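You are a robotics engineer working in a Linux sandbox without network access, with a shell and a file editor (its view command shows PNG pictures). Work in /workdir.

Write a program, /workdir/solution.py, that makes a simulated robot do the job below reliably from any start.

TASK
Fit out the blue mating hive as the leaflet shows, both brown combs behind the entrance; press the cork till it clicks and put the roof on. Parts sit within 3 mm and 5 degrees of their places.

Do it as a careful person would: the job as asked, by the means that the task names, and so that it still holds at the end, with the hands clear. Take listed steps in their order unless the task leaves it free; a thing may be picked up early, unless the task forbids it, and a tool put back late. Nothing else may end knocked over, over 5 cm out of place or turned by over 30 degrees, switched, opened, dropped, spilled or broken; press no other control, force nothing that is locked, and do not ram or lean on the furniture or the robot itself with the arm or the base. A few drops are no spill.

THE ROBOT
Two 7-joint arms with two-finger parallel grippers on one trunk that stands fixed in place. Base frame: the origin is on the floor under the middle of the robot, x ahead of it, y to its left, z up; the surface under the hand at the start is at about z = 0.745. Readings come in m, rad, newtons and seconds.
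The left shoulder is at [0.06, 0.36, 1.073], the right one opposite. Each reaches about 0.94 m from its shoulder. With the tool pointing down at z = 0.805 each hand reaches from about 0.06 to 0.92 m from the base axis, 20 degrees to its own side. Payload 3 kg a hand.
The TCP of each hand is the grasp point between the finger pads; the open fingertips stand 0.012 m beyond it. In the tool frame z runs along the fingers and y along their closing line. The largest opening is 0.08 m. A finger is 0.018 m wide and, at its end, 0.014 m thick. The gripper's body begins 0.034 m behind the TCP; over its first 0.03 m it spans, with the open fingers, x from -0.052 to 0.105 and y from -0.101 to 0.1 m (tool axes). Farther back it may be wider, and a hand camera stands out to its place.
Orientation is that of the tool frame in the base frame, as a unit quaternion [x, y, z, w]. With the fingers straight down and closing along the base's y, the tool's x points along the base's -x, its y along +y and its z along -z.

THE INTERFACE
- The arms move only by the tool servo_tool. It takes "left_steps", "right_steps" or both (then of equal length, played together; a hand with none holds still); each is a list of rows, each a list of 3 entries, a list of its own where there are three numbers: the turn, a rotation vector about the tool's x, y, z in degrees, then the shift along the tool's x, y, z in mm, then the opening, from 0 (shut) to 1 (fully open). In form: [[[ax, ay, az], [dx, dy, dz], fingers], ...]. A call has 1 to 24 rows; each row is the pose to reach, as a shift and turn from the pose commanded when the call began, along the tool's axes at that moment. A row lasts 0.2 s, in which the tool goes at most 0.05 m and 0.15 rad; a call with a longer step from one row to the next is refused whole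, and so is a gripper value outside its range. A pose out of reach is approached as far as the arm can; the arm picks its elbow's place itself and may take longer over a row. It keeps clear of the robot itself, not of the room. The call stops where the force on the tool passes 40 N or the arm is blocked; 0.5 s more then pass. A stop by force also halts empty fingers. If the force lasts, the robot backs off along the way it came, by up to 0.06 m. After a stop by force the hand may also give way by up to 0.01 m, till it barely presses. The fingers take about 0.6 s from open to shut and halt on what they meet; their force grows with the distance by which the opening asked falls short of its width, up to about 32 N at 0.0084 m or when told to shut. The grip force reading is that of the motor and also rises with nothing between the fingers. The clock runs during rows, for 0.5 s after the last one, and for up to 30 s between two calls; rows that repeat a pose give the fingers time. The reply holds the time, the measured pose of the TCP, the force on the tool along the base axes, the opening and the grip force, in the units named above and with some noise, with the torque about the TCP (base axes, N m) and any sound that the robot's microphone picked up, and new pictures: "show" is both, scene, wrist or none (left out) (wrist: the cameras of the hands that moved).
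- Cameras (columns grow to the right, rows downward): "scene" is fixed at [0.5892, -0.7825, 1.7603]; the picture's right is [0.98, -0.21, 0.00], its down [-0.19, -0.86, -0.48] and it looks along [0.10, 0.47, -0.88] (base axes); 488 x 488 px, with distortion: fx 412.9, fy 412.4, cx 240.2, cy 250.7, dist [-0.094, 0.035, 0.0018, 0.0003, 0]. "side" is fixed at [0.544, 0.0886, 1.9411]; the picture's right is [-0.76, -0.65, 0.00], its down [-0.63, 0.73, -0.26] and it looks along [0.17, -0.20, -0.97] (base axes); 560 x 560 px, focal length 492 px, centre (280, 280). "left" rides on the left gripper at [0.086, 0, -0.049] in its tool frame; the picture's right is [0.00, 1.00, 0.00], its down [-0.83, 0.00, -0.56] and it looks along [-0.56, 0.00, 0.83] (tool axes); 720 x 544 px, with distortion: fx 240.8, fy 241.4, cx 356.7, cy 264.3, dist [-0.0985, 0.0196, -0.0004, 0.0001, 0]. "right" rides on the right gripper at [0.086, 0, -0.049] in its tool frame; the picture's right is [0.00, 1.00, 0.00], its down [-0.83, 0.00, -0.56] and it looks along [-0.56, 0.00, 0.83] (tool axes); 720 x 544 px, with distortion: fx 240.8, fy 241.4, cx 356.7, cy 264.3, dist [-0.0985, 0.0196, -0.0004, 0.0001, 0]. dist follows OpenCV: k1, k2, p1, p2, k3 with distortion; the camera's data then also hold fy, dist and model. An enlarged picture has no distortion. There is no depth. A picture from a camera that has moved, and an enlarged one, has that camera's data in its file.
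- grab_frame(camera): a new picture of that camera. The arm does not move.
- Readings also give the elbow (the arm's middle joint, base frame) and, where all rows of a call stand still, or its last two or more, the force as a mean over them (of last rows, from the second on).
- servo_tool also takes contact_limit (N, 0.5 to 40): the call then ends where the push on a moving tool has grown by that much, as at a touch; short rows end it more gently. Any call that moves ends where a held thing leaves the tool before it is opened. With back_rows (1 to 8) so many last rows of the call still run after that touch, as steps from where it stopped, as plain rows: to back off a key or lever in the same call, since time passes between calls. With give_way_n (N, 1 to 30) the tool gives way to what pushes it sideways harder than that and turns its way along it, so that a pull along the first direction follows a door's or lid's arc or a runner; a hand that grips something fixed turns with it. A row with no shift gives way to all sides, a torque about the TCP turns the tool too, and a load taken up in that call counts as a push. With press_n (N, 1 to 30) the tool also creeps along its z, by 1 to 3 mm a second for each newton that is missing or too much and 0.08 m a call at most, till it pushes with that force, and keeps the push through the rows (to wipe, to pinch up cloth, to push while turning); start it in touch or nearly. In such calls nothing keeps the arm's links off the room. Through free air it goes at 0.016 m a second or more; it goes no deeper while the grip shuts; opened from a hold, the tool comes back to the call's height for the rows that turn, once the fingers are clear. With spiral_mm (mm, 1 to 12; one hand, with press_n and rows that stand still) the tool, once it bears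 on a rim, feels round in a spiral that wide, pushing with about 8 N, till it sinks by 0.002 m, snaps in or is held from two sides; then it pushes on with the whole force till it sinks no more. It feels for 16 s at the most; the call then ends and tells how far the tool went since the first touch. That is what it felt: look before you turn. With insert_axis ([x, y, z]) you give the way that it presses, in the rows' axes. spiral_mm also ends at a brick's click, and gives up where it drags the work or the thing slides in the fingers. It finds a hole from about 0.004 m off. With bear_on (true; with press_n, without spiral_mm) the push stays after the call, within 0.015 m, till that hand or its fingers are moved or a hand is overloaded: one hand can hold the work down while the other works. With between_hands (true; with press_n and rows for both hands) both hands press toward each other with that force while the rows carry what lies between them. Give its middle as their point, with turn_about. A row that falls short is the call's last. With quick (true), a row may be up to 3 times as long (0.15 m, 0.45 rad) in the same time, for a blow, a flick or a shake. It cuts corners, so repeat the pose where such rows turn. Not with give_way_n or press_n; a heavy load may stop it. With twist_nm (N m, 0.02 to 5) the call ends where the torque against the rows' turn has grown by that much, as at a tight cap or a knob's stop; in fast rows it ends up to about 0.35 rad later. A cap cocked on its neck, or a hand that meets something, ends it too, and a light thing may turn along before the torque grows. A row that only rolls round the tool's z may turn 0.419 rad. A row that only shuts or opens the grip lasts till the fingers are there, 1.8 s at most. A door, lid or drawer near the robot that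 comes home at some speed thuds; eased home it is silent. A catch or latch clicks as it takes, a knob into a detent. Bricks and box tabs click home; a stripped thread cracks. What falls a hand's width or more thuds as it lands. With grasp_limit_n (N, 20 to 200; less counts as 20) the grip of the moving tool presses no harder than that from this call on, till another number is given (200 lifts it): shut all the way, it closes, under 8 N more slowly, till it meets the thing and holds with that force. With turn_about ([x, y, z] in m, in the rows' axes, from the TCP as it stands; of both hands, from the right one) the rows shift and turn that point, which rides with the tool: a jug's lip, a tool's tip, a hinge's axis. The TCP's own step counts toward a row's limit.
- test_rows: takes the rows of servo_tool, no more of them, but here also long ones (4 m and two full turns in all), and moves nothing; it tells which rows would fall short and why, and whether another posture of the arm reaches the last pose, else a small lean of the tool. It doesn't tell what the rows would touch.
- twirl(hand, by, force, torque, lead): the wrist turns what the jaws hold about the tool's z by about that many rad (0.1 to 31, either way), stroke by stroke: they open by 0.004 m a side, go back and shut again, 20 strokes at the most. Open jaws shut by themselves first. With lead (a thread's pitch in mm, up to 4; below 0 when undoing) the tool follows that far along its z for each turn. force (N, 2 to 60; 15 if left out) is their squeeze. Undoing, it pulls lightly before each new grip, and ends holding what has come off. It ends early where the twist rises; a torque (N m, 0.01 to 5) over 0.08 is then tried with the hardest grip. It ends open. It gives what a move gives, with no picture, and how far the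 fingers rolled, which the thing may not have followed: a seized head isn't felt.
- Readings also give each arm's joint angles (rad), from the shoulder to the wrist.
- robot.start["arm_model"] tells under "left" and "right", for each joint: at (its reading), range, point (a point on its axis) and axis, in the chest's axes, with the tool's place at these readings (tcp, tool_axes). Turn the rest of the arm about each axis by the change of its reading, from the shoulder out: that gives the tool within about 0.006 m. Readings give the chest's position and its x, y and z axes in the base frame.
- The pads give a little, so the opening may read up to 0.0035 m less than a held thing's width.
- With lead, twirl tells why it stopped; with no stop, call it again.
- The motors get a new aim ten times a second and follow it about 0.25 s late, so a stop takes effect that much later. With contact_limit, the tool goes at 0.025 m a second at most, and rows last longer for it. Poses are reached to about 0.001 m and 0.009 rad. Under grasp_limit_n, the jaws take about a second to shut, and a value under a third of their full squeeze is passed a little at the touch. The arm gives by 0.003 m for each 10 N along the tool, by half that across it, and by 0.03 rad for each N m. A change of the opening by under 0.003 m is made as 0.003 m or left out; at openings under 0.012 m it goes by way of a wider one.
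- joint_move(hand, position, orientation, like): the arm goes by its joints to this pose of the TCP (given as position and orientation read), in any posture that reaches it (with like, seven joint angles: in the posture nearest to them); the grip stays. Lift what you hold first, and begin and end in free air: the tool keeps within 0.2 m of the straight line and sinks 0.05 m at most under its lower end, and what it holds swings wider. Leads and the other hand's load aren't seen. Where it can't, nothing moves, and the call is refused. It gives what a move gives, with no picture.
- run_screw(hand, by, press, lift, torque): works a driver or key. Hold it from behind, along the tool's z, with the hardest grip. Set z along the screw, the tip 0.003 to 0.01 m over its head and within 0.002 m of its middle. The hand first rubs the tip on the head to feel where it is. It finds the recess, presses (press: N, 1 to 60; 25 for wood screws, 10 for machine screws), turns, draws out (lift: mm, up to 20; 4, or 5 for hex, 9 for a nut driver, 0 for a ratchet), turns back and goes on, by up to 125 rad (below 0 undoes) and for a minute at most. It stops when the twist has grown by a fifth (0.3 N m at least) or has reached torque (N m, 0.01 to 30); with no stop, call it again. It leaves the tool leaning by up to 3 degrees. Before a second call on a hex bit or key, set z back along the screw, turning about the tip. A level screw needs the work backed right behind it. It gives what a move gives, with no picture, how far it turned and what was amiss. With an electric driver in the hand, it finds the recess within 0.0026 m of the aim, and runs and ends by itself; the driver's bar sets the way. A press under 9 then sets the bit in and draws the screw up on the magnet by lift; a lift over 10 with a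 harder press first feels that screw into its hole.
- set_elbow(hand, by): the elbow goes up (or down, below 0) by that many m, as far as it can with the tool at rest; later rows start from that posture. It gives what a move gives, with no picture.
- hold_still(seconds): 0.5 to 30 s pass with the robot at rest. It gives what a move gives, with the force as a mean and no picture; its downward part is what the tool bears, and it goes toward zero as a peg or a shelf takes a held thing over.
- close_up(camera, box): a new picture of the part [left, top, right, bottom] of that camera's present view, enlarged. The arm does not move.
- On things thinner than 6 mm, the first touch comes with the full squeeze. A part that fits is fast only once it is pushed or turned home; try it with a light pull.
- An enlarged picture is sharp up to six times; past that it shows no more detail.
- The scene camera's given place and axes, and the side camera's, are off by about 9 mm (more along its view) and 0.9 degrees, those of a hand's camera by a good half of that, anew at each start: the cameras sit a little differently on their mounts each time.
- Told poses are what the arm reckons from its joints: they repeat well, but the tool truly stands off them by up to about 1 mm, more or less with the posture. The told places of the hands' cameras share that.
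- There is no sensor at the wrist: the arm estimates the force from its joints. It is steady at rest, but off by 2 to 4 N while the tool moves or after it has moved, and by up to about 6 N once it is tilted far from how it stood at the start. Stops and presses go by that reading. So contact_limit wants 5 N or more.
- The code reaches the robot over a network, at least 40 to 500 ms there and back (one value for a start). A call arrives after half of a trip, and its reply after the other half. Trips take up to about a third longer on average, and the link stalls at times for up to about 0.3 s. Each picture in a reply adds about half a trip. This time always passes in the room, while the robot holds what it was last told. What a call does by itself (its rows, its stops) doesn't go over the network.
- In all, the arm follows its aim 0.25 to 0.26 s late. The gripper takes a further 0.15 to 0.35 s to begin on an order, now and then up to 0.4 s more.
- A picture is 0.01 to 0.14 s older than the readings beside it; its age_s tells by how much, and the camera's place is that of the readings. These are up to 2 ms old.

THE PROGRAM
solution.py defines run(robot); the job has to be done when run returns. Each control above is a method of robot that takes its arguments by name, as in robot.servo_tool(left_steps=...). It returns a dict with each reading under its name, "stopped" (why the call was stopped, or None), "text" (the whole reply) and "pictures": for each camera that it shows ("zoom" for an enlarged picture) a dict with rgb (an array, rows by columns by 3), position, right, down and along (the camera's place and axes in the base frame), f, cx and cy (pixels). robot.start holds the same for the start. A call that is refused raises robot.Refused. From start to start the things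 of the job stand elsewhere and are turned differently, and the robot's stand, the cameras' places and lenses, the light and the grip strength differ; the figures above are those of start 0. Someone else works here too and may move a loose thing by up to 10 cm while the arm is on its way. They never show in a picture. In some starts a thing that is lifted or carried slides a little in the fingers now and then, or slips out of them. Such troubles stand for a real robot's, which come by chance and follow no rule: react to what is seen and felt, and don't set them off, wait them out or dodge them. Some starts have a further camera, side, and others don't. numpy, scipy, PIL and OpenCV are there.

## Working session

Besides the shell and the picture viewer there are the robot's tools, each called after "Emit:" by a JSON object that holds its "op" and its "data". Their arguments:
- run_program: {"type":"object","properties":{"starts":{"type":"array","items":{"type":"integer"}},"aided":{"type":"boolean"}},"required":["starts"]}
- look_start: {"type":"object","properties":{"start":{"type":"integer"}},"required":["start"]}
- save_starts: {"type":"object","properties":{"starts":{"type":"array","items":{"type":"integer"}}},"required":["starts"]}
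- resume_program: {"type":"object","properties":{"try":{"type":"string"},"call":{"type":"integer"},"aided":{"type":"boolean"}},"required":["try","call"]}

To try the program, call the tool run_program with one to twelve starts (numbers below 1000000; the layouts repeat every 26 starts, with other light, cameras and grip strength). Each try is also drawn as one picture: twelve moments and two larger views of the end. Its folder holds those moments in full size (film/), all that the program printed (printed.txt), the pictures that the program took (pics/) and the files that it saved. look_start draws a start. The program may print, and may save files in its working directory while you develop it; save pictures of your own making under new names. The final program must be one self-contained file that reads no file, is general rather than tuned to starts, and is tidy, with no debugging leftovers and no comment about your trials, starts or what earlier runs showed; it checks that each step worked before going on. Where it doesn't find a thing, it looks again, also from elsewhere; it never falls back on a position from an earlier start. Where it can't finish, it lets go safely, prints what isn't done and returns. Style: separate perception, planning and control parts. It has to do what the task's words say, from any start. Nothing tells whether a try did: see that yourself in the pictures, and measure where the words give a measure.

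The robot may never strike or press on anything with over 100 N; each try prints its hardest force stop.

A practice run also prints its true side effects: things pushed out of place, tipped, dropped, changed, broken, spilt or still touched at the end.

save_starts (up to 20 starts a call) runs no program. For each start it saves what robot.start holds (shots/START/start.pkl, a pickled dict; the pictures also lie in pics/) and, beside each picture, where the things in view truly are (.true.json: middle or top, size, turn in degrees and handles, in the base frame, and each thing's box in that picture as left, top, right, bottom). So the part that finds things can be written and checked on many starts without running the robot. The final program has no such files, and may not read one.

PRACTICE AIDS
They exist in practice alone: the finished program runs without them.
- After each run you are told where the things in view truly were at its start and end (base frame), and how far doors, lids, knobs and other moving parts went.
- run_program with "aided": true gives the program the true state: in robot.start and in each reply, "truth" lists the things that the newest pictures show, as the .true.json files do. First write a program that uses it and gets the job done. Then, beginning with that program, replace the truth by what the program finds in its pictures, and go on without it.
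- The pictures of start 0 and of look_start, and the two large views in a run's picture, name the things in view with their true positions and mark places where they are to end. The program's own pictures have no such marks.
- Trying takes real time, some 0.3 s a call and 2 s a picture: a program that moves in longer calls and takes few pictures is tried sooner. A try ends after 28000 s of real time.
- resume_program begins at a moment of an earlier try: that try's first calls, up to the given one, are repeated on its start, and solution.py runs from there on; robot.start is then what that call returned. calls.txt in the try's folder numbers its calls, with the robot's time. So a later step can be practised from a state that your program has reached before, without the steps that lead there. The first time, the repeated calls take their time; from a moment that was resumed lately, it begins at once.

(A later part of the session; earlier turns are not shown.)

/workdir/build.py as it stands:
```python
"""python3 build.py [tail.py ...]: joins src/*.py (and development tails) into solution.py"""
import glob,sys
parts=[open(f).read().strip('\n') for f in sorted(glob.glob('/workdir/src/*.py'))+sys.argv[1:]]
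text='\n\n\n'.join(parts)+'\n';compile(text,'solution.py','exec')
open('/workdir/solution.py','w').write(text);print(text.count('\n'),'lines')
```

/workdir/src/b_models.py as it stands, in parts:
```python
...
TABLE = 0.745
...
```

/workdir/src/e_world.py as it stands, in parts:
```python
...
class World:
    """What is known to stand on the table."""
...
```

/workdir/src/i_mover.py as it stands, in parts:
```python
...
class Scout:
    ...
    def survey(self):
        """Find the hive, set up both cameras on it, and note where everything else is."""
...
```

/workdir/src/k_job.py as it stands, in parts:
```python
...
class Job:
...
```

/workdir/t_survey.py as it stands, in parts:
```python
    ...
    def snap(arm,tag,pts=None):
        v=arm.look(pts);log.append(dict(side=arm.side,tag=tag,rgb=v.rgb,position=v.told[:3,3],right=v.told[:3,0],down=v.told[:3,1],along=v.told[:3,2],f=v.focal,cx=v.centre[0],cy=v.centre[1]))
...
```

```bash
cd /workdir && cat src/c_fitting.py
```

```text
# ======================================================================================
# Perception, part 1: colours, camera views and fitting solids to the edges in pictures
# ======================================================================================

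LONG_EDGE = 40      # pixels past which more of the same straight edge tells little more


def ramp(value, start, end):
    return np.clip((value - start) / (end - start), 0, 1)


def likeness(material, rgb):
    """How much (0 to 1) each pixel looks like the material."""
    colour = COLOURS[material]
    hsv = cv2.cvtColor(np.asarray(rgb, np.float32).reshape(-1, 1, 3), cv2.COLOR_RGB2HSV).reshape(rgb.shape)
    off = np.abs((hsv[..., 0] - colour.hue + 180) % 360 - 180)
    return (ramp(off, colour.spread * 1.3, colour.spread * 0.8) * ramp(hsv[..., 1], *colour.saturation)
            * ramp(hsv[..., 2], *colour.brightness))


class Mount:
    """How a camera truly sits, against its told place: a shift and a turn in its own axes."""

    def __init__(self, shift_doubt, turn_doubt):
        self.error = np.zeros(6)
        self.doubt = np.r_[shift_doubt, [turn_doubt] * 3]

    @property
    def correction(self):
        return pose(rot(self.error[3:]), self.error[:3])


class View:
    """A picture with its camera, and the robot's own parts that may stand in it."""

    def __init__(self, picture, mount):
        self.rgb = np.asarray(picture["rgb"])[..., :3]
        left, _, right = np.linalg.svd(np.column_stack([picture[axis] for axis in ("right", "down", "along")]))
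        self.told = pose(left @ right, picture["position"])
        self.focal = float(picture["f"])
        self.centre = np.array([picture["cx"], picture["cy"]], float)
        self.size = np.array(self.rgb.shape[1::-1])
        if picture.get("dist") is not None:
            lens = np.array([[self.focal, 0, self.centre[0] - 0.5],
                             [0, picture.get("fy", self.focal), self.centre[1] - 0.5], [0, 0, 1]])
            plain = lens.copy()
            plain[1, 1] = self.focal
            self.rgb = cv2.undistort(self.rgb, lens, np.asarray(picture["dist"], float), None, plain)
        self.smooth = cv2.GaussianBlur(self.rgb.astype(np.float32), (0, 0), 0.8)
        self.mount, self.robot_parts = mount, []

    def slopes(self):
        """The brightness slopes (to the right, downward) in each pixel's most telling colour, evened for noise."""
        root = np.sqrt(self.smooth + 20)
        both = np.stack([cv2.Sobel(root, cv2.CV_32F, *order) * 3 for order in ((1, 0), (0, 1))], axis=-1)
        return np.take_along_axis(both, (both ** 2).sum(3).argmax(2)[..., None, None], 2)[:, :, 0]

    def grain(self):
        """The slope that noise and wood grain alone make in this picture."""
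        return float(np.percentile(np.linalg.norm(self.slopes[::3, ::3], axis=2), 35))

    def edges(self):
        """The pixels that lie on edges, a step along the edge from each, and how plain they are."""
        whole = (self.slopes * 10).astype(np.int16)
        least = 15 + 15 * self.grain
        rows, columns = np.nonzero(cv2.Canny(whole[..., 0].copy(), whole[..., 1].copy(), least, least, L2gradient=True))
        slopes = self.slopes[rows, columns]
        plainness = ramp(np.linalg.norm(slopes, axis=1), 1.5 + 1.5 * self.grain, 10 + 3 * self.grain)
        return np.column_stack([columns, rows]) + 0.5, unit(slopes[:, ::-1] * (-1, 1)), plainness

    @property
    def camera(self):
        return self.told @ self.mount.correction

    def project(self, points):
        local = apply(inverse(self.camera), points)
        return self.focal * local[..., :2] / np.maximum(local[..., 2:], 1e-3) + self.centre

    def rays(self, pixels):
        flat = (np.asarray(pixels, float) - self.centre) / self.focal
        return unit(np.concatenate([flat, np.ones(flat.shape[:-1] + (1,))], axis=-1)) @ self.camera[:3, :3].T

    def on_level(self, pixels, height):
        rays, origin = self.rays(pixels), self.camera[:3, 3]
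        return origin + rays * (height - origin[2]) / np.minimum(rays[..., 2:], -1e-3)

    def hits(self, pixels, body, others):
        """What these pixels should show, as cast gives it; the body has the index 0."""
        around = [other for other in (*others, *self.robot_parts) if other.name != body.name]
        return cast(self.camera[:3, 3], self.rays(pixels), [body, *around])

    def inside(self, pixels, margin=0):
        return np.all((pixels > margin) & (pixels < self.size - margin), axis=-1)

    def sample(self, image, pixels):
        grid = (pixels.reshape(-1, 1, 2) - 0.5).astype(np.float32)
        values = [cv2.remap(image, part, None, cv2.INTER_LINEAR, borderMode=cv2.BORDER_REPLICATE)
                  for part in np.array_split(grid, len(grid) // 30000 + 1)]
        return np.concatenate(values).reshape(pixels.shape[:-1] + image.shape[2:])

    def covered(self, bodies, counts):
        """The pixels on and just around those pieces of the bodies that count."""
        mask = np.zeros(self.size[::-1], np.uint8)
        for body in bodies:
            for piece in body.solid.pieces:
                points = apply(body.pose, piece.points)
                if counts(piece, points):
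                    pixels = np.clip(self.project(points), -3000, 3000).astype(np.int32)
                    cv2.fillConvexPoly(mask, cv2.convexHull(pixels), 1)
        return cv2.dilate(mask, np.ones((7, 7))) > 0

    def pixel_size(self, point):
        return max(apply(inverse(self.camera), point)[2], 0.02) / self.focal


@dataclass
class Outline:
    """Points on those edges of a body that a view should show."""
    local: np.ndarray        # in the body's frame
    normal: np.ndarray       # across the edge, in the picture
    materials: np.ndarray    # on the edge's two sides
    worth: np.ndarray        # pixels of edge that each point stands for; fewer on long edges and faint ones

    def select(self, chosen):
        return Outline(*(values[chosen] for values in vars(self).values()))


def outline(body, view, others, count=350):
    solid, eye = body.solid, view.camera[:3, 3]
    ends = solid.points[solid.edge_ends]
    facing = np.einsum("esk,ek->es", solid.edge_normals, apply(inverse(body.pose), eye) - ends.mean(1)) > 0
    gentle = (solid.edge_normals[:, 0] * solid.edge_normals[:, 1]).sum(1) > 0.9
    ahead = (apply(inverse(view.camera) @ body.pose, ends)[..., 2] > 0.01).all(1)
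    edges = np.flatnonzero(np.where(gentle, facing[:, 0] != facing[:, 1], facing.any(1)) & ahead)
    tips = view.project(apply(body.pose, ends[edges]))
    lengths = np.minimum(np.linalg.norm(tips[:, 1] - tips[:, 0], axis=1), 3000)
    counts = np.where(lengths < 3, 0, np.ceil(lengths / max(4.0, lengths.sum() / (3 * count)))).astype(int)
    which = np.repeat(np.arange(len(edges)), counts)
    share = (np.arange(len(which)) - np.repeat(np.cumsum(counts) - counts, counts) + 0.5) / counts[which]
    edge = edges[which]
    local = ends[edge, 0] + share[:, None] * (ends[edge, 1] - ends[edge, 0])
    normal = unit(tips[which, 1] - tips[which, 0]) @ np.array([[0.0, 1], [-1, 0]])
    points = apply(body.pose, local)
    pixels = view.project(points)
    seen = view.inside(pixels, 4)
    local, normal, which, points, pixels = (x[seen] for x in (local, normal, which, points, pixels))

    sides = np.concatenate([pixels - 0.3 * normal, pixels + 0.3 * normal])
    hits = view.hits(sides, body, others)
    length, face, material, owner = (x.reshape(2, len(pixels), *x.shape[1:]).swapaxes(0, 1) for x in hits)
    behind = np.minimum(length, 9.0) - np.linalg.norm(points - eye, axis=1)[:, None]
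    slack = 0.6 * MM + 2 * view.pixel_size(body.middle)
    own, unhidden = owner == 0, behind > -slack
    visible = own.any(1) & unhidden.any(1) & (own | unhidden).all(1)
    real = ((material[:, 0] != material[:, 1]) | ((face[:, 0] * face[:, 1]).sum(1) < 0.9)
            | (behind.max(1) > 2 * slack))
    clear = (material != "robot").all(1)
    shown = visible & real & clear
    worth = lengths[which] / counts[which]
    worth /= 1 + np.bincount(which, worth * shown)[which] / LONG_EDGE
    return Outline(local, normal, material, worth * np.where(material[:, 0] == material[:, 1], 0.4, 1)).select(shown)


def find_edges(view, pixels, shape, reach):
    """Search across each expected edge; gives how far off (px) the likeliest edge lies, and how plain it is."""
    steps = np.arange(-int(reach) - 4, int(reach) + 5)
    along = shape.normal @ np.array([[0.0, 1], [-1, 0]])
    grid = pixels[:, None] + steps[:, None] * shape.normal[:, None]
    profile = sum(view.sample(view.smooth, grid + side * along[:, None]) for side in (-1.5, 0, 1.5)) / 3
    slope = np.linalg.norm(profile[:, 2:] - profile[:, :-2], axis=2) / 2
    contrast = slope / np.sqrt(profile[:, 1:-1].max(2) + 20) * 12
    peak = (slope[:, 2:-2] >= slope[:, 1:-3]) & (slope[:, 2:-2] > slope[:, 3:-1])
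    strength = np.where(peak & view.inside(grid[:, 3:-3], 2), contrast[:, 2:-2], 0)
    plainness = ramp(strength, 0.5 + 1.2 * view.grain, 3 + 2.5 * view.grain)
    for material in COLOURS.keys() & set(shape.materials.ravel()):
        rows = np.flatnonzero((shape.materials == material).any(1))
        like, expected = likeness(material, profile[rows]), shape.materials[rows] == material
        before, after = np.maximum(like[:, :-6], like[:, 1:-5]), np.maximum(like[:, 5:-1], like[:, 6:])
        for side, seen in enumerate((before, after)):
            plainness[rows] *= np.where(expected[:, side, None], 0.1 + 0.9 * ramp(seen, 0, 0.5),
                                        1 - 0.7 * ramp(seen, 0.5, 1) * COLOURS[material].stands_out)
    score = plainness * np.minimum(strength, 25) ** 0.4 * np.exp(-0.5 * (steps[3:-3] / (0.7 * reach)) ** 2)
    rows, best = np.arange(len(pixels)), score.argmax(1)
    left, middle, right = (slope[rows, best + k] for k in (1, 2, 3))
    fraction = np.clip(0.5 * (left - right) / np.minimum(left - 2 * middle + right, -1e-6), -0.5, 0.5)
    return steps[best + 3] + fraction, plainness[rows, best]


@dataclass
class Estimate:
    """A body being fitted: the pose expected of it and how far it may stand off that (shift, turn)."""
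    body: Body
    doubt: np.ndarray
    axes: np.ndarray = field(default_factory=lambda: np.eye(3))
    pivot: np.ndarray = None        # the body's point that the shift refers to; its middle if none is given
    expected_worth: float = 0.0     # of its edges in the views
    found_worth: float = 0.0
    spread: np.ndarray = None

    def __post_init__(self):
        self.expected = self.body.pose.copy()
        self.body = self.body.at(self.body.pose.copy())
        self.pivot = self.body.solid.centre if self.pivot is None else self.pivot

    @property
    def centre(self):
        return apply(self.body.pose, self.pivot)

    @property
    def support(self):
        """How well the views bear it out, from 0 to 1."""
        return self.found_worth / (self.expected_worth + 10)


def doubt(xy_mm, z_mm, tilt_deg, yaw_deg):
    return np.array([xy_mm * MM, xy_mm * MM, z_mm * MM, tilt_deg * DEG, tilt_deg * DEG, yaw_deg * DEG])


def edge_equations(view, estimate, shape, targets):
    """Residuals (px) of outline points against found edges, with derivatives by body pose and camera mount."""
    camera, points = view.camera, apply(estimate.body.pose, shape.local)
    local = apply(inverse(camera), points)
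    residual = ((view.project(points) - targets) * shape.normal).sum(1)
    flat = local[:, :2] / local[:, 2:]
    by_local = np.column_stack([shape.normal, -(shape.normal * flat).sum(1)]) * view.focal / local[:, 2:]
    by_point = by_local @ camera[:3, :3].T
    by_body = np.hstack([by_point, np.cross(points - estimate.centre, by_point)])
    return residual, by_body, -np.hstack([by_local, np.cross(local, by_local)])


def fit(estimates, views, others=(), reaches_mm=(4, 2, 1, 0.6), mounts=(), count=350):
    """Move the bodies (and the given camera mounts) till their edges lie on those in the views."""
    size = 6 * (len(estimates) + len(mounts))
    for reach_mm in reaches_mm:
        matches = []
        for index, estimate in enumerate(estimates):
            body = estimate.body
            for view in views:
                shape = outline(body, view, others, count)
                if len(shape.local):
                    reach = float(np.clip(reach_mm * MM / view.pixel_size(body.middle), 2.5, 60))
                    pixels = view.project(apply(body.pose, shape.local))
                    offset, weight = find_edges(view, pixels, shape, reach)
                    matches.append((index, view, shape, pixels + offset[:, None] * shape.normal, weight, reach))
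        for tolerance in (0.6, 0.4, 0.3, 0.25):
            normal, gradient = np.zeros((size, size)), np.zeros(size)
            for index, view, shape, targets, weight, reach in matches:
                residual, by_body, by_mount = edge_equations(view, estimates[index], shape, targets)
                jacobian = np.zeros((len(residual), size))
                jacobian[:, 6 * index:6 * index + 6] = by_body
                if view.mount in mounts:
                    at = 6 * (len(estimates) + list(mounts).index(view.mount))
                    jacobian[:, at:at + 6] = by_mount
                scale = max(tolerance * reach, 0.8)
                weights = weight * shape.worth / (1 + (residual / scale) ** 2) ** 2 / (2.5 * scale) ** 2
                normal += jacobian.T @ (jacobian * weights[:, None])
                gradient += jacobian.T @ (residual * weights)
            for index, estimate in enumerate(estimates):
                block, axes = slice(6 * index, 6 * index + 6), np.kron(np.eye(2), estimate.axes)
                stiffness = axes @ np.diag(estimate.doubt ** -2.0) @ axes.T
                off = np.r_[estimate.centre - apply(estimate.expected, estimate.pivot),
                            rotvec(estimate.body.pose[:3, :3] @ estimate.expected[:3, :3].T)]
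                normal[block, block] += stiffness
                gradient[block] += stiffness @ off
            for index, mount in enumerate(mounts, len(estimates)):
                block = slice(6 * index, 6 * index + 6)
                normal[block, block] += np.diag(mount.doubt ** -2.0)
                gradient[block] += mount.error / mount.doubt ** 2
            step = -np.linalg.solve(normal, gradient).reshape(-1, 6)
            for estimate, change in zip(estimates, step):
                centre = estimate.centre
                estimate.body.pose = pose(rot(change[3:]), centre + change[:3]) @ shift(*-centre) @ estimate.body.pose
            for mount, change in zip(mounts, step[len(estimates):]):
                mount.error = mount.error + change
    for estimate, spread in zip(estimates, np.sqrt(np.diag(np.linalg.inv(normal))).reshape(-1, 6)):
        estimate.expected_worth, estimate.found_worth, estimate.spread = 0.0, 0.0, spread
    for index, view, shape, targets, weight, _ in matches:
        estimate = estimates[index]
        residual = edge_equations(view, estimate, shape, targets)[0]
        close = np.abs(residual) < max(1.3, 0.55 * MM / view.pixel_size(estimate.body.middle))
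        estimate.expected_worth += shape.worth.sum()
        estimate.found_worth += (shape.worth * weight)[close].sum()
```

```bash
cd /workdir && cat t_survey.py; ls runs; cat tools_truth.py; du -sh runs; df -h . | tail -1; cat > t_sv2.py <<'EOF'
def _sv(self):
    global SURVEY_ORDER
    SURVEY_ORDER=SURVEY_ORDER[:1]
    World.mark_table=lambda s:None
    self.scout.survey();self.scout.snap(self.mover.arms[0],np.array([.85,.28,TABLE]),0,.36)
Job.run=_sv
Job.finish=lambda s:None
EOF
python3 build.py t_sv2.py t_log.py
```

```text
import pickle
def run(robot):
    arms={s:Arm(robot,s) for s in('left','right')};relief=Relief([],CLEAR_LEVEL);log=[]
    def travel(arm,goal):
        lv=safe_level(arm,arm.chain.sweep(arm.aim,goal),relief);a,b=at_least(arm.aim,lv),at_least(goal,lv)
        arm.move(line(arm.aim,a)+eased(arm.chain.sweep(a,b))+line(b,goal))
    def snap(arm,tag,pts=None):
        v=arm.look(pts);log.append(dict(side=arm.side,tag=tag,rgb=v.rgb,position=v.told[:3,3],right=v.told[:3,0],down=v.told[:3,1],along=v.told[:3,2],f=v.focal,cx=v.centre[0],cy=v.centre[1]))
    t=[t for t in robot.start['truth'] if t['name']=='mating hive body'][0]
    hive=body_of('hive',upright(*t['centre'][:2],TABLE,t['yaw']*DEG)@at_mm(0,12.5,0))
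    for side,other,ys in(('right','left',(-0.55,-0.3)),('left','right',(0.28,0.03))):
        arm=arms[side];travel(arms[other],parking_pose(arms[other]))
        for y in ys:
            travel(arm,viewpoint(arm,np.array([0.78,y,TABLE]),0,0.36));snap(arm,'wide')
        for h in(-65,0,65):
            b=arm.chain.bearing(hive.middle)
            travel(arm,viewpoint(arm,hive.middle,b+h*DEG,0.22));snap(arm,'hive',hive.corners)
    pickle.dump(log,open('log.pkl','wb'))
002_start0
003_start0
004_start12
005_start12
006_start12
007_start12
008_start0
008_start1
008_start2
008_start3
008_start4
008_start5
009_start10
009_start11
009_start12
009_start6
009_start7
009_start8
009_start9
010_start12
011_start12
012_start12
013_start12
014_start12
015_start12
016_start12
017_start9
018_start9
019_start8
020_start8
021_start8
022_start8
023_start8
024_start8
025_start8
026_start0
026_start7
027_start7
028_start7
029_start0
030_start0
031_start0
032_start2
032_start8
033_start1
033_start3
033_start4
033_start6
import json,glob,sys,os
def truth(s):
    th={}
    for f in glob.glob(f'shots/{s}/pics/*.true.json'):
        for t in json.load(open(f))['things']:
            th[(t['name'],tuple(t['centre']))]=t
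    return list(th.values())
if __name__=='__main__':
    ss=sorted(int(x) for x in os.listdir('shots'))
    for n in ['mating hive body','hive feeder','bee fondant','entrance gate','queen cell holder','feed hole cork','queen excluder','inner cover','hive roof','hive roof board','frame board']:
        print(n)
        for s in ss:
            for t in truth(s):
                if t['name']==n: print('  ',s,t['centre'],t['yaw'],t['tilt'],t['foot_top_z'])
2.7G	runs
/dev/vda        252G  4.3G   77G   6% /
2981 lines
```

Emit:
{"op": "run_program", "data": {"starts": [26,27,28,29,30,31,32,33,34,36,37,38], "aided": true}}

```text
start 26: the program ran to its end; ended at 65 s after 26 calls; force stops 0; side effects: none; picture: runs/034_start26/film.png
truly, at the start (base frame, m): mating hive body middle [0.718, -0.041, 0.795], turned 115.0 degrees; yellow foundation frame middle [0.808, -0.416, 0.804], turned -87.0 degrees; brown comb frame middle [0.815, -0.545, 0.804], turned -87.0 degrees; brown comb frame middle [0.805, -0.373, 0.804], turned -87.0 degrees; yellow foundation frame middle [0.81, -0.459, 0.804], turned -87.0 degrees; yellow foundation frame middle [0.813, -0.502, 0.804], turned -87.0 degrees; queen excluder middle [0.802, -0.32, 0.799], turned -87.0 degrees; hive feeder middle [0.663, -0.651, 0.77], turned 127.0 degrees; bee fondant middle [0.668, -0.441, 0.79], turned -93.0 degrees; entrance gate middle [0.594, -0.309, 0.751], turned -9.0 degrees; inner cover middle [0.72, 0.27, 0.767], turned -90.0 degrees; queen cell holder middle [0.658, -0.39, 0.78], turned -64.0 degrees; hive roof middle [0.87, 0.27, 0.788], turned -90.0 degrees; feed hole cork middle [0.692, -0.331, 0.794], turned -87.0 degrees; frame board middle [0.744, -0.439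, 0.79], turned -87.0 degrees
truly, at the end (base frame, m): mating hive body middle [0.718, -0.041, 0.795], turned 115.0 degrees; yellow foundation frame middle [0.808, -0.416, 0.804], turned -87.0 degrees; brown comb frame middle [0.815, -0.545, 0.804], turned -87.0 degrees; brown comb frame middle [0.805, -0.373, 0.804], turned -87.0 degrees; yellow foundation frame middle [0.81, -0.459, 0.804], turned -87.0 degrees; yellow foundation frame middle [0.813, -0.502, 0.804], turned -87.0 degrees; queen excluder middle [0.802, -0.32, 0.799], turned -87.0 degrees; hive feeder middle [0.663, -0.651, 0.77], turned 127.0 degrees; bee fondant middle [0.668, -0.441, 0.79], turned -93.0 degrees; entrance gate middle [0.594, -0.309, 0.751], turned -9.0 degrees; inner cover middle [0.72, 0.27, 0.767], turned -90.0 degrees; queen cell holder middle [0.658, -0.39, 0.78], turned -64.0 degrees; hive roof middle [0.87, 0.27, 0.788], turned -90.0 degrees; feed hole cork middle [0.692, -0.331, 0.794], turned -87.0 degrees; hive roof board middle [0.8, 0.27, 0.751], turned -90.0 degrees; frame board middle [0.744, -0.439, 0.79], turned -87.0 degrees
                                                                                                                                                                                                                                                                                                                                                                                                                                                                                                                                                                                                                                                                                                                                                                                                                                                                                                                                                                                                                                                                                                                                                                                                                                                                                               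                                                                                                                                                                                                                                                                                                                                                                                                                                                                                                                                                                                                                                                                                                                                                                                                                                                                                                                                                                                                                                                                                                                                                                                                                                                                                       
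[26 90s] end

start 27: the program ran to its end; ended at 55 s after 26 calls; force stops 0; side effects: none; picture: runs/034_start27/film.png
truly, at the start (base frame, m): mating hive body middle [0.699, -0.235, 0.795], turned -14.0 degrees; yellow foundation frame middle [0.795, -0.526, 0.804], turned -90.0 degrees; brown comb frame middle [0.795, -0.655, 0.804], turned -90.0 degrees; brown comb frame middle [0.795, -0.483, 0.804], turned -90.0 degrees; yellow foundation frame middle [0.795, -0.569, 0.804], turned -90.0 degrees; yellow foundation frame middle [0.795, -0.612, 0.804], turned -90.0 degrees; queen excluder middle [0.795, -0.43, 0.799], turned -90.0 degrees; hive feeder middle [0.625, -0.663, 0.799], turned 76.0 degrees; bee fondant middle [0.658, -0.565, 0.79], turned -90.0 degrees; entrance gate middle [0.613, -0.462, 0.782], turned -90.0 degrees; inner cover middle [0.666, 0.03, 0.767], turned 105.0 degrees; queen cell holder middle [0.638, -0.518, 0.766], turned -45.0 degrees; hive roof middle [0.861, 0.108, 0.788], turned -43.0 degrees; feed hole cork middle [0.685, -0.435, 0.794], turned -90.0 degrees; frame board middle [0.73, -0.545, 0.79], turned -90.0 degrees
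truly, at the end (base frame, m): mating hive body middle [0.699, -0.235, 0.795], turned -14.0 degrees; yellow foundation frame middle [0.795, -0.526, 0.804], turned -90.0 degrees; brown comb frame middle [0.795, -0.655, 0.804], turned -90.0 degrees; brown comb frame middle [0.795, -0.483, 0.804], turned -90.0 degrees; yellow foundation frame middle [0.795, -0.569, 0.804], turned -90.0 degrees; yellow foundation frame middle [0.795, -0.612, 0.804], turned -90.0 degrees; queen excluder middle [0.795, -0.43, 0.799], turned -90.0 degrees; hive feeder middle [0.625, -0.663, 0.799], turned 76.0 degrees; bee fondant middle [0.658, -0.565, 0.79], turned -90.0 degrees; entrance gate middle [0.613, -0.462, 0.782], turned -90.0 degrees; inner cover middle [0.666, 0.03, 0.767], turned 105.0 degrees; queen cell holder middle [0.638, -0.518, 0.766], turned -45.0 degrees; hive roof middle [0.861, 0.108, 0.788], turned -43.0 degrees; feed hole cork middle [0.685, -0.435, 0.794], turned -90.0 degrees; hive roof board middle [0.773, 0.157, 0.751], turned -73.0 degrees; frame board middle [0.73, -0.545, 0.79], turned -90.0 degrees
                                                                                                                                                                                                                                                                                                                                                                                                                                                                                                                                                                                                                                                                                                                                                                                                                                                                                                                                                                                                                                                                                                                                                                                                                                                                                                                    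                                                                                                                                                                                                                                                                                                                                                                                                                                                                                                                                                                                                                                                                                                                                                                                                                                                                                                                                                                                                                                                                                                                                                                                                                                                                  
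[26 75s] end

start 28: the program ran to its end; ended at 55 s after 26 calls; force stops 0; side effects: none; picture: runs/034_start28/film.png
truly, at the start (base frame, m): mating hive body middle [0.726, -0.172, 0.795], turned -107.0 degrees; yellow foundation frame middle [0.791, -0.513, 0.804], turned -91.0 degrees; brown comb frame middle [0.789, -0.642, 0.804], turned -91.0 degrees; brown comb frame middle [0.792, -0.47, 0.804], turned -91.0 degrees; yellow foundation frame middle [0.791, -0.556, 0.804], turned -91.0 degrees; yellow foundation frame middle [0.79, -0.599, 0.804], turned -91.0 degrees; queen excluder middle [0.793, -0.417, 0.799], turned -91.0 degrees; hive feeder middle [0.652, -0.63, 0.799], turned -91.0 degrees; bee fondant middle [0.654, -0.55, 0.79], turned -91.0 degrees; entrance gate middle [0.56, -0.396, 0.758], turned -7.0 degrees; inner cover middle [0.696, 0.098, 0.767], turned 98.0 degrees; queen cell holder middle [0.706, -0.499, 0.784], turned 143.0 degrees; hive roof middle [0.921, 0.078, 0.786], turned 90.0 degrees; feed hole cork middle [0.683, -0.42, 0.794], turned -91.0 degrees; frame board middle [0.726, -0.531, 0.79], turned -91.0 degrees; hive roof board middle [0.805, 0.155, 0.751], turned -82.0 degrees
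truly, at the end (base frame, m): mating hive body middle [0.726, -0.172, 0.795], turned -107.0 degrees; yellow foundation frame middle [0.791, -0.513, 0.804], turned -91.0 degrees; brown comb frame middle [0.789, -0.642, 0.804], turned -91.0 degrees; brown comb frame middle [0.792, -0.47, 0.804], turned -91.0 degrees; yellow foundation frame middle [0.791, -0.556, 0.804], turned -91.0 degrees; yellow foundation frame middle [0.79, -0.599, 0.804], turned -91.0 degrees; queen excluder middle [0.793, -0.417, 0.799], turned -91.0 degrees; hive feeder middle [0.652, -0.63, 0.799], turned -91.0 degrees; bee fondant middle [0.654, -0.55, 0.79], turned -91.0 degrees; entrance gate middle [0.56, -0.396, 0.758], turned -7.0 degrees; inner cover middle [0.696, 0.098, 0.767], turned 98.0 degrees; queen cell holder middle [0.706, -0.499, 0.784], turned 143.0 degrees; hive roof middle [0.921, 0.078, 0.786], turned 90.0 degrees; feed hole cork middle [0.683, -0.42, 0.794], turned -91.0 degrees; hive roof board middle [0.805, 0.155, 0.751], turned -82.0 degrees; frame board middle [0.726, -0.531, 0.79], turned -91.0 degrees
                                                                                                                                                                                                                                                                                                                                                                                                                                                                                                                                                                                                                                                                                                                                                                                                                                                                                                                                                                                                                                                                                                                                                                                                                                                                                                                        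                                                                                                                                                                                                                                                                                                                                                                                                                                                                                                                                                                                                                                                                                                                                                                                                                                                                                                                                                                                                                                                                                                                                                                                                                                                              
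[26 78s] end

start 29: the program ran to its end; ended at 59 s after 26 calls; force stops 0; side effects: none; picture: runs/034_start29/film.png
truly, at the start (base frame, m): mating hive body middle [0.732, -0.14, 0.795], turned -47.0 degrees; yellow foundation frame middle [0.8, -0.48, 0.804], turned -91.0 degrees; brown comb frame middle [0.798, -0.609, 0.804], turned -91.0 degrees; brown comb frame middle [0.801, -0.437, 0.804], turned -91.0 degrees; yellow foundation frame middle [0.8, -0.523, 0.804], turned -91.0 degrees; yellow foundation frame middle [0.799, -0.566, 0.804], turned -91.0 degrees; queen excluder middle [0.802, -0.385, 0.799], turned -91.0 degrees; hive feeder middle [0.661, -0.597, 0.799], turned -91.0 degrees; bee fondant middle [0.645, -0.493, 0.79], turned -105.0 degrees; entrance gate middle [0.621, -0.345, 0.757], turned 0.0 degrees; inner cover middle [0.69, 0.178, 0.767], turned 101.0 degrees; queen cell holder middle [0.658, -0.427, 0.78], turned 177.0 degrees; hive roof middle [0.93, 0.184, 0.788], turned 39.0 degrees; feed hole cork middle [0.692, -0.388, 0.794], turned -91.0 degrees; frame board middle [0.735, -0.499, 0.79], turned -91.0 degrees
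truly, at the end (base frame, m): mating hive body middle [0.732, -0.14, 0.795], turned -47.0 degrees; yellow foundation frame middle [0.8, -0.48, 0.804], turned -91.0 degrees; brown comb frame middle [0.798, -0.609, 0.804], turned -91.0 degrees; brown comb frame middle [0.801, -0.437, 0.804], turned -91.0 degrees; yellow foundation frame middle [0.8, -0.523, 0.804], turned -91.0 degrees; yellow foundation frame middle [0.799, -0.566, 0.804], turned -91.0 degrees; queen excluder middle [0.802, -0.385, 0.799], turned -91.0 degrees; hive feeder middle [0.661, -0.597, 0.799], turned -91.0 degrees; bee fondant middle [0.645, -0.493, 0.79], turned -105.0 degrees; entrance gate middle [0.621, -0.345, 0.757], turned 0.0 degrees; inner cover middle [0.69, 0.178, 0.767], turned 101.0 degrees; queen cell holder middle [0.658, -0.427, 0.78], turned 177.0 degrees; hive roof middle [0.93, 0.184, 0.788], turned 39.0 degrees; feed hole cork middle [0.692, -0.388, 0.794], turned -91.0 degrees; hive roof board middle [0.8, 0.22, 0.751], turned -90.0 degrees; frame board middle [0.735, -0.499, 0.79], turned -91.0 degrees
                                                                                                                                                                                                                                                                                                                                                                                                                                                                                                                                                                                                                                                                                                                                                                                                                                                                                                                                                                                                                                                                                                                                                                                                                                                                                                                              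                                                                                                                                                                                                                                                                                                                                                                                                                                                                                                                                                                                                                                                                                                                                                                                                                                                                                                                                                                                                                                                                                                                                                                                                                                                        
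[26 85s] end

start 30: the program ran to its end; ended at 50 s after 26 calls; force stops 0; side effects: none; picture: runs/034_start30/film.png
truly, at the start (base frame, m): mating hive body middle [0.693, -0.219, 0.795], turned 58.0 degrees; yellow foundation frame middle [0.795, -0.526, 0.804], turned -90.0 degrees; brown comb frame middle [0.795, -0.655, 0.804], turned -90.0 degrees; brown comb frame middle [0.795, -0.483, 0.804], turned -90.0 degrees; yellow foundation frame middle [0.795, -0.569, 0.804], turned -90.0 degrees; yellow foundation frame middle [0.795, -0.612, 0.804], turned -90.0 degrees; queen excluder middle [0.795, -0.43, 0.799], turned -90.0 degrees; hive feeder middle [0.658, -0.645, 0.799], turned -90.0 degrees; bee fondant middle [0.642, -0.57, 0.79], turned -59.0 degrees; entrance gate middle [0.611, -0.44, 0.783], turned 67.0 degrees; inner cover middle [0.645, 0.062, 0.767], turned -40.0 degrees; queen cell holder middle [0.685, -0.49, 0.784], turned -90.0 degrees; hive roof middle [0.907, 0.128, 0.786], turned -92.0 degrees; feed hole cork middle [0.685, -0.435, 0.794], turned -90.0 degrees; frame board middle [0.73, -0.545, 0.79], turned -90.0 degrees
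truly, at the end (base frame, m): mating hive body middle [0.693, -0.219, 0.795], turned 58.0 degrees; yellow foundation frame middle [0.795, -0.526, 0.804], turned -90.0 degrees; brown comb frame middle [0.795, -0.655, 0.804], turned -90.0 degrees; brown comb frame middle [0.795, -0.483, 0.804], turned -90.0 degrees; yellow foundation frame middle [0.795, -0.569, 0.804], turned -90.0 degrees; yellow foundation frame middle [0.795, -0.612, 0.804], turned -90.0 degrees; queen excluder middle [0.795, -0.43, 0.799], turned -90.0 degrees; hive feeder middle [0.658, -0.645, 0.799], turned -90.0 degrees; bee fondant middle [0.642, -0.57, 0.79], turned -59.0 degrees; entrance gate middle [0.611, -0.44, 0.783], turned 67.0 degrees; inner cover middle [0.645, 0.062, 0.767], turned -40.0 degrees; queen cell holder middle [0.685, -0.49, 0.784], turned -90.0 degrees; hive roof middle [0.907, 0.128, 0.786], turned -92.0 degrees; feed hole cork middle [0.685, -0.435, 0.794], turned -90.0 degrees; hive roof board middle [0.772, 0.133, 0.751], turned -85.0 degrees; frame board middle [0.73, -0.545, 0.79], turned -90.0 degrees
                                                                                                                                                                                                                                                                                                                                                                                                                                                                                                                                                                                                                                                                                                                                                                                                                                                                                                                                                                                                                                                                                                                                                                                                                                                                                                                       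                                                                                                                                                                                                                                                                                                                                                                                                                                                                                                                                                                                                                                                                                                                                                                                                                                                                                                                                                                                                                                                                                                                                                                                                                                                               
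[26 69s] end

start 31: the program ran to its end; ended at 49 s after 26 calls; force stops 0; side effects: none; picture: runs/034_start31/film.png
truly, at the start (base frame, m): mating hive body middle [0.772, -0.145, 0.795], turned 72.0 degrees; yellow foundation frame middle [0.784, -0.475, 0.804], turned -85.0 degrees; brown comb frame middle [0.797, -0.604, 0.804], turned -85.0 degrees; brown comb frame middle [0.78, -0.433, 0.804], turned -85.0 degrees; yellow foundation frame middle [0.789, -0.518, 0.804], turned -85.0 degrees; yellow foundation frame middle [0.793, -0.561, 0.804], turned -85.0 degrees; queen excluder middle [0.775, -0.38, 0.799], turned -85.0 degrees; hive feeder middle [0.659, -0.607, 0.799], turned -85.0 degrees; bee fondant middle [0.652, -0.527, 0.79], turned -85.0 degrees; entrance gate middle [0.569, -0.45, 0.754], turned 15.0 degrees; inner cover middle [0.64, 0.194, 0.765], turned 92.0 degrees; queen cell holder middle [0.672, -0.45, 0.784], turned -85.0 degrees; hive roof middle [0.898, 0.195, 0.788], turned 1.0 degrees; feed hole cork middle [0.666, -0.395, 0.794], turned -85.0 degrees
truly, at the end (base frame, m): mating hive body middle [0.772, -0.145, 0.795], turned 72.0 degrees; yellow foundation frame middle [0.784, -0.475, 0.804], turned -85.0 degrees; brown comb frame middle [0.797, -0.604, 0.804], turned -85.0 degrees; brown comb frame middle [0.78, -0.433, 0.804], turned -85.0 degrees; yellow foundation frame middle [0.789, -0.518, 0.804], turned -85.0 degrees; yellow foundation frame middle [0.793, -0.561, 0.804], turned -85.0 degrees; queen excluder middle [0.775, -0.38, 0.799], turned -85.0 degrees; hive feeder middle [0.659, -0.607, 0.799], turned -85.0 degrees; bee fondant middle [0.652, -0.527, 0.79], turned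 -85.0 degrees; entrance gate middle [0.569, -0.45, 0.754], turned 15.0 degrees; inner cover middle [0.64, 0.194, 0.765], turned 92.0 degrees; queen cell holder middle [0.672, -0.45, 0.784], turned -85.0 degrees; hive roof middle [0.898, 0.195, 0.788], turned 1.0 degrees; feed hole cork middle [0.666, -0.395, 0.794], turned -85.0 degrees; hive roof board middle [0.8, 0.22, 0.751], turned -90.0 degrees; frame board middle [0.722, -0.5, 0.79], turned -85.0 degrees
                                                                                                                                                                                                                                                                                                                                                                                                                                                                                                                                                                                                                                                                                                                                                                                                                                                                                                                                                                                                                                                                                                                                                                                                                                                                                                                                                                                                                                                                                                                                                                                                                                                                                                                                                                                                                                                                                                                                                                                                             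                                                                                                                                                                                                                                                                                                                                                                                                                                                                                                                                                                         
[26 72s] end

start 32: the program ran to its end; ended at 52 s after 26 calls; force stops 0; side effects: none; picture: runs/034_start32/film.png
truly, at the start (base frame, m): mating hive body middle [0.753, -0.089, 0.795], turned -15.0 degrees; yellow foundation frame middle [0.845, -0.426, 0.804], turned -90.0 degrees; brown comb frame middle [0.845, -0.555, 0.804], turned -90.0 degrees; brown comb frame middle [0.845, -0.383, 0.804], turned -90.0 degrees; yellow foundation frame middle [0.845, -0.469, 0.804], turned -90.0 degrees; yellow foundation frame middle [0.845, -0.512, 0.804], turned -90.0 degrees; queen excluder middle [0.845, -0.33, 0.799], turned -90.0 degrees; hive feeder middle [0.672, -0.552, 0.799], turned -80.0 degrees; bee fondant middle [0.708, -0.465, 0.79], turned -90.0 degrees; entrance gate middle [0.632, -0.335, 0.758], turned -146.0 degrees; inner cover middle [0.703, 0.193, 0.767], turned -119.0 degrees; queen cell holder middle [0.76, -0.55, 0.78], turned 173.0 degrees; hive roof middle [0.925, 0.249, 0.788], turned -94.0 degrees; feed hole cork middle [0.735, -0.335, 0.794], turned -90.0 degrees; hive roof board middle [0.855, 0.253, 0.751], turned -94.0 degrees
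truly, at the end (base frame, m): mating hive body middle [0.753, -0.089, 0.795], turned -15.0 degrees; yellow foundation frame middle [0.845, -0.426, 0.804], turned -90.0 degrees; brown comb frame middle [0.845, -0.555, 0.804], turned -90.0 degrees; brown comb frame middle [0.845, -0.383, 0.804], turned -90.0 degrees; yellow foundation frame middle [0.845, -0.469, 0.804], turned -90.0 degrees; yellow foundation frame middle [0.845, -0.512, 0.804], turned -90.0 degrees; queen excluder middle [0.845, -0.33, 0.799], turned -90.0 degrees; hive feeder middle [0.672, -0.552, 0.799], turned -80.0 degrees; bee fondant middle [0.708, -0.465, 0.79], turned -90.0 degrees; entrance gate middle [0.632, -0.335, 0.758], turned -146.0 degrees; inner cover middle [0.703, 0.193, 0.767], turned -119.0 degrees; queen cell holder middle [0.76, -0.55, 0.78], turned 173.0 degrees; hive roof middle [0.925, 0.249, 0.788], turned -94.0 degrees; feed hole cork middle [0.735, -0.335, 0.794], turned -90.0 degrees; hive roof board middle [0.855, 0.253, 0.751], turned -94.0 degrees; frame board middle [0.78, -0.445, 0.79], turned -90.0 degrees
                                                                                                                                                                                                                                                                                                                                                                                                                                                                                                                                                                                                                                                                                                                                                                                                                                                                                                                                                                                                                                                                                                                                                                                                                                                                                                                   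                                                                                                                                                                                                                                                                                                                                                                                                                                                                                                                                                                                                                                                                                                                                                                                                                                                                                                                                                                                                                                                                                                                                                                                                                                                                   
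[26 80s] end

start 33: the program ran to its end; ended at 49 s after 26 calls; force stops 0; side effects: none; picture: runs/034_start33/film.png
truly, at the start (base frame, m): mating hive body middle [0.801, -0.195, 0.795], turned 21.0 degrees; yellow foundation frame middle [0.838, -0.483, 0.804], turned -87.0 degrees; brown comb frame middle [0.845, -0.612, 0.804], turned -87.0 degrees; brown comb frame middle [0.836, -0.44, 0.804], turned -87.0 degrees; yellow foundation frame middle [0.841, -0.526, 0.804], turned -87.0 degrees; yellow foundation frame middle [0.843, -0.569, 0.804], turned -87.0 degrees; queen excluder middle [0.833, -0.387, 0.799], turned -87.0 degrees; hive feeder middle [0.717, -0.637, 0.799], turned 98.0 degrees; bee fondant middle [0.704, -0.529, 0.79], turned -87.0 degrees; entrance gate middle [0.653, -0.429, 0.782], turned -87.0 degrees; inner cover middle [0.703, 0.061, 0.765], turned 67.0 degrees; queen cell holder middle [0.757, -0.492, 0.766], turned -161.0 degrees; hive roof middle [0.932, 0.149, 0.788], turned -77.0 degrees; feed hole cork middle [0.724, -0.398, 0.794], turned -87.0 degrees; frame board middle [0.775, -0.505, 0.79], turned -87.0 degrees
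truly, at the end (base frame, m): mating hive body middle [0.801, -0.195, 0.795], turned 21.0 degrees; yellow foundation frame middle [0.838, -0.483, 0.804], turned -87.0 degrees; brown comb frame middle [0.845, -0.612, 0.804], turned -87.0 degrees; brown comb frame middle [0.836, -0.44, 0.804], turned -87.0 degrees; yellow foundation frame middle [0.841, -0.526, 0.804], turned -87.0 degrees; yellow foundation frame middle [0.843, -0.569, 0.804], turned -87.0 degrees; queen excluder middle [0.833, -0.387, 0.799], turned -87.0 degrees; hive feeder middle [0.717, -0.637, 0.799], turned 98.0 degrees; bee fondant middle [0.704, -0.529, 0.79], turned -87.0 degrees; entrance gate middle [0.653, -0.429, 0.782], turned -87.0 degrees; inner cover middle [0.703, 0.061, 0.765], turned 67.0 degrees; queen cell holder middle [0.757, -0.492, 0.766], turned -161.0 degrees; hive roof middle [0.932, 0.149, 0.788], turned -77.0 degrees; feed hole cork middle [0.724, -0.398, 0.794], turned -87.0 degrees; hive roof board middle [0.85, 0.22, 0.751], turned -90.0 degrees; frame board middle [0.775, -0.505, 0.79], turned -87.0 degrees
                                                                                                                                                                                                                                                                                                                                                                                                                                                                                                                                                                                                                                                                                                                                                                                                                                                                                                                                                                                                                                                                                                                                                                                                                                                                                                                     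                                                                                                                                                                                                                                                                                                                                                                                                                                                                                                                                                                                                                                                                                                                                                                                                                                                                                                                                                                                                                                                                                                                                                                                                                                                                 
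[26 73s] end

start 34: the program ran to its end; ended at 62 s after 26 calls; force stops 0; side effects: none; picture: runs/034_start34/film.png
truly, at the start (base frame, m): mating hive body middle [0.832, -0.11, 0.795], turned 107.0 degrees; yellow foundation frame middle [0.845, -0.426, 0.804], turned -90.0 degrees; brown comb frame middle [0.845, -0.555, 0.804], turned -90.0 degrees; brown comb frame middle [0.845, -0.383, 0.804], turned -90.0 degrees; yellow foundation frame middle [0.845, -0.469, 0.804], turned -90.0 degrees; yellow foundation frame middle [0.845, -0.512, 0.804], turned -90.0 degrees; queen excluder middle [0.845, -0.331, 0.799], turned -90.0 degrees; hive feeder middle [0.73, -0.563, 0.799], turned 5.0 degrees; bee fondant middle [0.676, -0.46, 0.79], turned 114.0 degrees; entrance gate middle [0.632, -0.392, 0.754], turned 173.0 degrees; inner cover middle [0.738, 0.255, 0.767], turned 75.0 degrees; queen cell holder middle [0.777, -0.432, 0.766], turned -134.0 degrees; hive roof middle [0.92, 0.27, 0.788], turned -90.0 degrees; feed hole cork middle [0.735, -0.335, 0.794], turned -90.0 degrees; frame board middle [0.78, -0.445, 0.79], turned -90.0 degrees; hive roof board middle [0.85, 0.27, 0.751], turned -90.0 degrees
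truly, at the end (base frame, m): mating hive body middle [0.832, -0.11, 0.795], turned 107.0 degrees; yellow foundation frame middle [0.845, -0.426, 0.804], turned -90.0 degrees; brown comb frame middle [0.845, -0.555, 0.804], turned -90.0 degrees; brown comb frame middle [0.845, -0.383, 0.804], turned -90.0 degrees; yellow foundation frame middle [0.845, -0.469, 0.804], turned -90.0 degrees; yellow foundation frame middle [0.845, -0.512, 0.804], turned -90.0 degrees; queen excluder middle [0.845, -0.331, 0.799], turned -90.0 degrees; hive feeder middle [0.73, -0.563, 0.799], turned 5.0 degrees; bee fondant middle [0.676, -0.46, 0.79], turned 114.0 degrees; entrance gate middle [0.632, -0.392, 0.754], turned 173.0 degrees; inner cover middle [0.738, 0.255, 0.767], turned 75.0 degrees; queen cell holder middle [0.777, -0.432, 0.766], turned -134.0 degrees; hive roof middle [0.92, 0.27, 0.788], turned -90.0 degrees; feed hole cork middle [0.735, -0.335, 0.794], turned -90.0 degrees; hive roof board middle [0.85, 0.27, 0.751], turned -90.0 degrees; frame board middle [0.78, -0.445, 0.79], turned -90.0 degrees
                                                                                                                                                                                                                                                                                                                                                                                                                                                                                                                                                                                                                                                                                                                                                                                                                                                                                                                                                                                                                                                                                                                                                                                                                                                                                                                          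                                                                                                                                                                                                                                                                                                                                                                                                                                                                                                                                                                                                                                                                                                                                                                                                                                                                                                                                                                                                                                                                                                                                                                                                                                                            
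[26 80s] end

start 36: the program ran to its end; ended at 155 s after 71 calls; force stops 0; side effects: none; picture: runs/034_start36/film.png
truly, at the start (base frame, m): mating hive body middle [0.727, -0.099, 0.795], turned -98.0 degrees; yellow foundation frame middle [0.845, -0.426, 0.804], turned -90.0 degrees; brown comb frame middle [0.845, -0.555, 0.804], turned -90.0 degrees; brown comb frame middle [0.845, -0.383, 0.804], turned -90.0 degrees; yellow foundation frame middle [0.845, -0.469, 0.804], turned -90.0 degrees; yellow foundation frame middle [0.845, -0.512, 0.804], turned -90.0 degrees; queen excluder middle [0.845, -0.331, 0.799], turned -90.0 degrees; hive feeder middle [0.705, -0.579, 0.799], turned 143.0 degrees; bee fondant middle [0.703, -0.474, 0.79], turned 80.0 degrees; entrance gate middle [0.663, -0.362, 0.782], turned -90.0 degrees; inner cover middle [0.69, 0.267, 0.766], turned -125.0 degrees; queen cell holder middle [0.735, -0.39, 0.784], turned -90.0 degrees; hive roof middle [0.953, 0.226, 0.785], turned -109.0 degrees; feed hole cork middle [0.735, -0.335, 0.794], turned -90.0 degrees; hive roof board middle [0.843, 0.269, 0.751], turned -93.0 degrees
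truly, at the end (base frame, m): mating hive body middle [0.727, -0.099, 0.795], turned -98.0 degrees; yellow foundation frame middle [0.845, -0.426, 0.804], turned -90.0 degrees; brown comb frame middle [0.845, -0.555, 0.804], turned -90.0 degrees; brown comb frame middle [0.845, -0.383, 0.804], turned -90.0 degrees; yellow foundation frame middle [0.845, -0.469, 0.804], turned -90.0 degrees; yellow foundation frame middle [0.845, -0.512, 0.804], turned -90.0 degrees; queen excluder middle [0.845, -0.331, 0.799], turned -90.0 degrees; hive feeder middle [0.705, -0.579, 0.799], turned 143.0 degrees; bee fondant middle [0.703, -0.474, 0.79], turned 80.0 degrees; entrance gate middle [0.663, -0.362, 0.782], turned -90.0 degrees; inner cover middle [0.69, 0.267, 0.766], turned -125.0 degrees; queen cell holder middle [0.735, -0.39, 0.784], turned -90.0 degrees; hive roof middle [0.953, 0.226, 0.785], turned -109.0 degrees; feed hole cork middle [0.735, -0.335, 0.794], turned -90.0 degrees; frame board middle [0.78, -0.445, 0.79], turned -90.0 degrees; hive roof board middle [0.843, 0.269, 0.751], turned -93.0 degrees
                                                                                                                                                                                                                                                                                                                                                                                                                                                                                                                                                                                                                                                                                                                                                                                                                                                                                                                                                                                                                                                                                                                                                                                                                                                                                                                  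                                                                                                                                                                                                                                                                                                                                                                                                                                                                                                                                                                                                                                                                                                                                                                                                                                                                                                                                                                                                                                                                                                                                                                                                                                                                   
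[71 197s] end

start 37: the program ran to its end; ended at 51 s after 26 calls; force stops 0; side effects: none; picture: runs/034_start37/film.png
truly, at the start (base frame, m): mating hive body middle [0.717, -0.076, 0.795], turned -150.0 degrees; yellow foundation frame middle [0.854, -0.408, 0.804], turned -84.0 degrees; brown comb frame middle [0.867, -0.536, 0.804], turned -84.0 degrees; brown comb frame middle [0.85, -0.365, 0.804], turned -84.0 degrees; yellow foundation frame middle [0.859, -0.45, 0.804], turned -84.0 degrees; yellow foundation frame middle [0.863, -0.493, 0.804], turned -84.0 degrees; queen excluder middle [0.845, -0.312, 0.799], turned -84.0 degrees; hive feeder middle [0.767, -0.54, 0.799], turned -1.0 degrees; bee fondant middle [0.722, -0.46, 0.79], turned -84.0 degrees; entrance gate middle [0.624, -0.334, 0.75], turned -175.0 degrees; inner cover middle [0.73, 0.205, 0.767], turned 74.0 degrees; queen cell holder middle [0.712, -0.421, 0.766], turned 31.0 degrees; hive roof middle [0.895, 0.254, 0.788], turned -94.0 degrees; feed hole cork middle [0.736, -0.328, 0.794], turned -84.0 degrees; hive roof board middle [0.826, 0.258, 0.751], turned -94.0 degrees
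truly, at the end (base frame, m): mating hive body middle [0.717, -0.076, 0.795], turned -150.0 degrees; yellow foundation frame middle [0.854, -0.408, 0.804], turned -84.0 degrees; brown comb frame middle [0.867, -0.536, 0.804], turned -84.0 degrees; brown comb frame middle [0.85, -0.365, 0.804], turned -84.0 degrees; yellow foundation frame middle [0.859, -0.45, 0.804], turned -84.0 degrees; yellow foundation frame middle [0.863, -0.493, 0.804], turned -84.0 degrees; queen excluder middle [0.845, -0.312, 0.799], turned -84.0 degrees; hive feeder middle [0.767, -0.54, 0.799], turned -1.0 degrees; bee fondant middle [0.722, -0.46, 0.79], turned -84.0 degrees; entrance gate middle [0.624, -0.334, 0.75], turned -175.0 degrees; inner cover middle [0.73, 0.205, 0.767], turned 74.0 degrees; queen cell holder middle [0.712, -0.421, 0.766], turned 31.0 degrees; hive roof middle [0.895, 0.254, 0.788], turned -94.0 degrees; feed hole cork middle [0.736, -0.328, 0.794], turned -84.0 degrees; hive roof board middle [0.826, 0.258, 0.751], turned -94.0 degrees; frame board middle [0.791, -0.433, 0.79], turned -84.0 degrees
                                                                                                                                                                                                                                                                                                                                                                                                                                                                                                                                                                                                                                                                                                                                                                                                                                                                                                                                                                                                                                                                                                                                                                                                                                                                                                                       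                                                                                                                                                                                                                                                                                                                                                                                                                                                                                                                                                                                                                                                                                                                                                                                                                                                                                                                                                                                                                                                                                                                                                                                                                                                               
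[26 75s] end

start 38: the program ran to its end; ended at 51 s after 26 calls; force stops 0; side effects: none; picture: runs/034_start38/film.png
truly, at the start (base frame, m): mating hive body middle [0.698, -0.155, 0.795], turned -91.0 degrees; yellow foundation frame middle [0.834, -0.424, 0.804], turned -88.0 degrees; brown comb frame middle [0.838, -0.553, 0.804], turned -88.0 degrees; brown comb frame middle [0.832, -0.381, 0.804], turned -88.0 degrees; yellow foundation frame middle [0.835, -0.467, 0.804], turned -88.0 degrees; yellow foundation frame middle [0.837, -0.51, 0.804], turned -88.0 degrees; queen excluder middle [0.83, -0.328, 0.799], turned -88.0 degrees; hive feeder middle [0.701, -0.548, 0.799], turned -88.0 degrees; bee fondant middle [0.698, -0.468, 0.79], turned -88.0 degrees; entrance gate middle [0.649, -0.367, 0.782], turned -88.0 degrees; inner cover middle [0.709, 0.182, 0.767], turned 79.0 degrees; queen cell holder middle [0.722, -0.392, 0.784], turned -88.0 degrees; hive roof middle [0.925, 0.226, 0.788], turned 100.0 degrees; feed hole cork middle [0.72, -0.337, 0.794], turned -88.0 degrees; frame board middle [0.769, -0.445, 0.79], turned -88.0 degrees
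truly, at the end (base frame, m): mating hive body middle [0.698, -0.155, 0.795], turned -91.0 degrees; yellow foundation frame middle [0.834, -0.424, 0.804], turned -88.0 degrees; brown comb frame middle [0.838, -0.553, 0.804], turned -88.0 degrees; brown comb frame middle [0.832, -0.381, 0.804], turned -88.0 degrees; yellow foundation frame middle [0.835, -0.467, 0.804], turned -88.0 degrees; yellow foundation frame middle [0.837, -0.51, 0.804], turned -88.0 degrees; queen excluder middle [0.83, -0.328, 0.799], turned -88.0 degrees; hive feeder middle [0.701, -0.548, 0.799], turned -88.0 degrees; bee fondant middle [0.698, -0.468, 0.79], turned -88.0 degrees; entrance gate middle [0.649, -0.367, 0.782], turned -88.0 degrees; inner cover middle [0.709, 0.182, 0.767], turned 79.0 degrees; queen cell holder middle [0.722, -0.392, 0.784], turned -88.0 degrees; hive roof middle [0.925, 0.226, 0.788], turned 100.0 degrees; feed hole cork middle [0.72, -0.337, 0.794], turned -88.0 degrees; hive roof board middle [0.849, 0.239, 0.751], turned -77.0 degrees; frame board middle [0.769, -0.445, 0.79], turned -88.0 degrees
                                                                                                                                                                                                                                                                                                                                                                                                                                                                                                                                                                                                                                                                                                                                                                                                                                                                                                                                                                                                                                                                                                                                                                                                                                                                                                                    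                                                                                                                                                                                                                                                                                                                                                                                                                                                                                                                                                                                                                                                                                                                                                                                                                                                                                                                                                                                                                                                                                                                                                                                                                                                                  
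[26 72s] end
```

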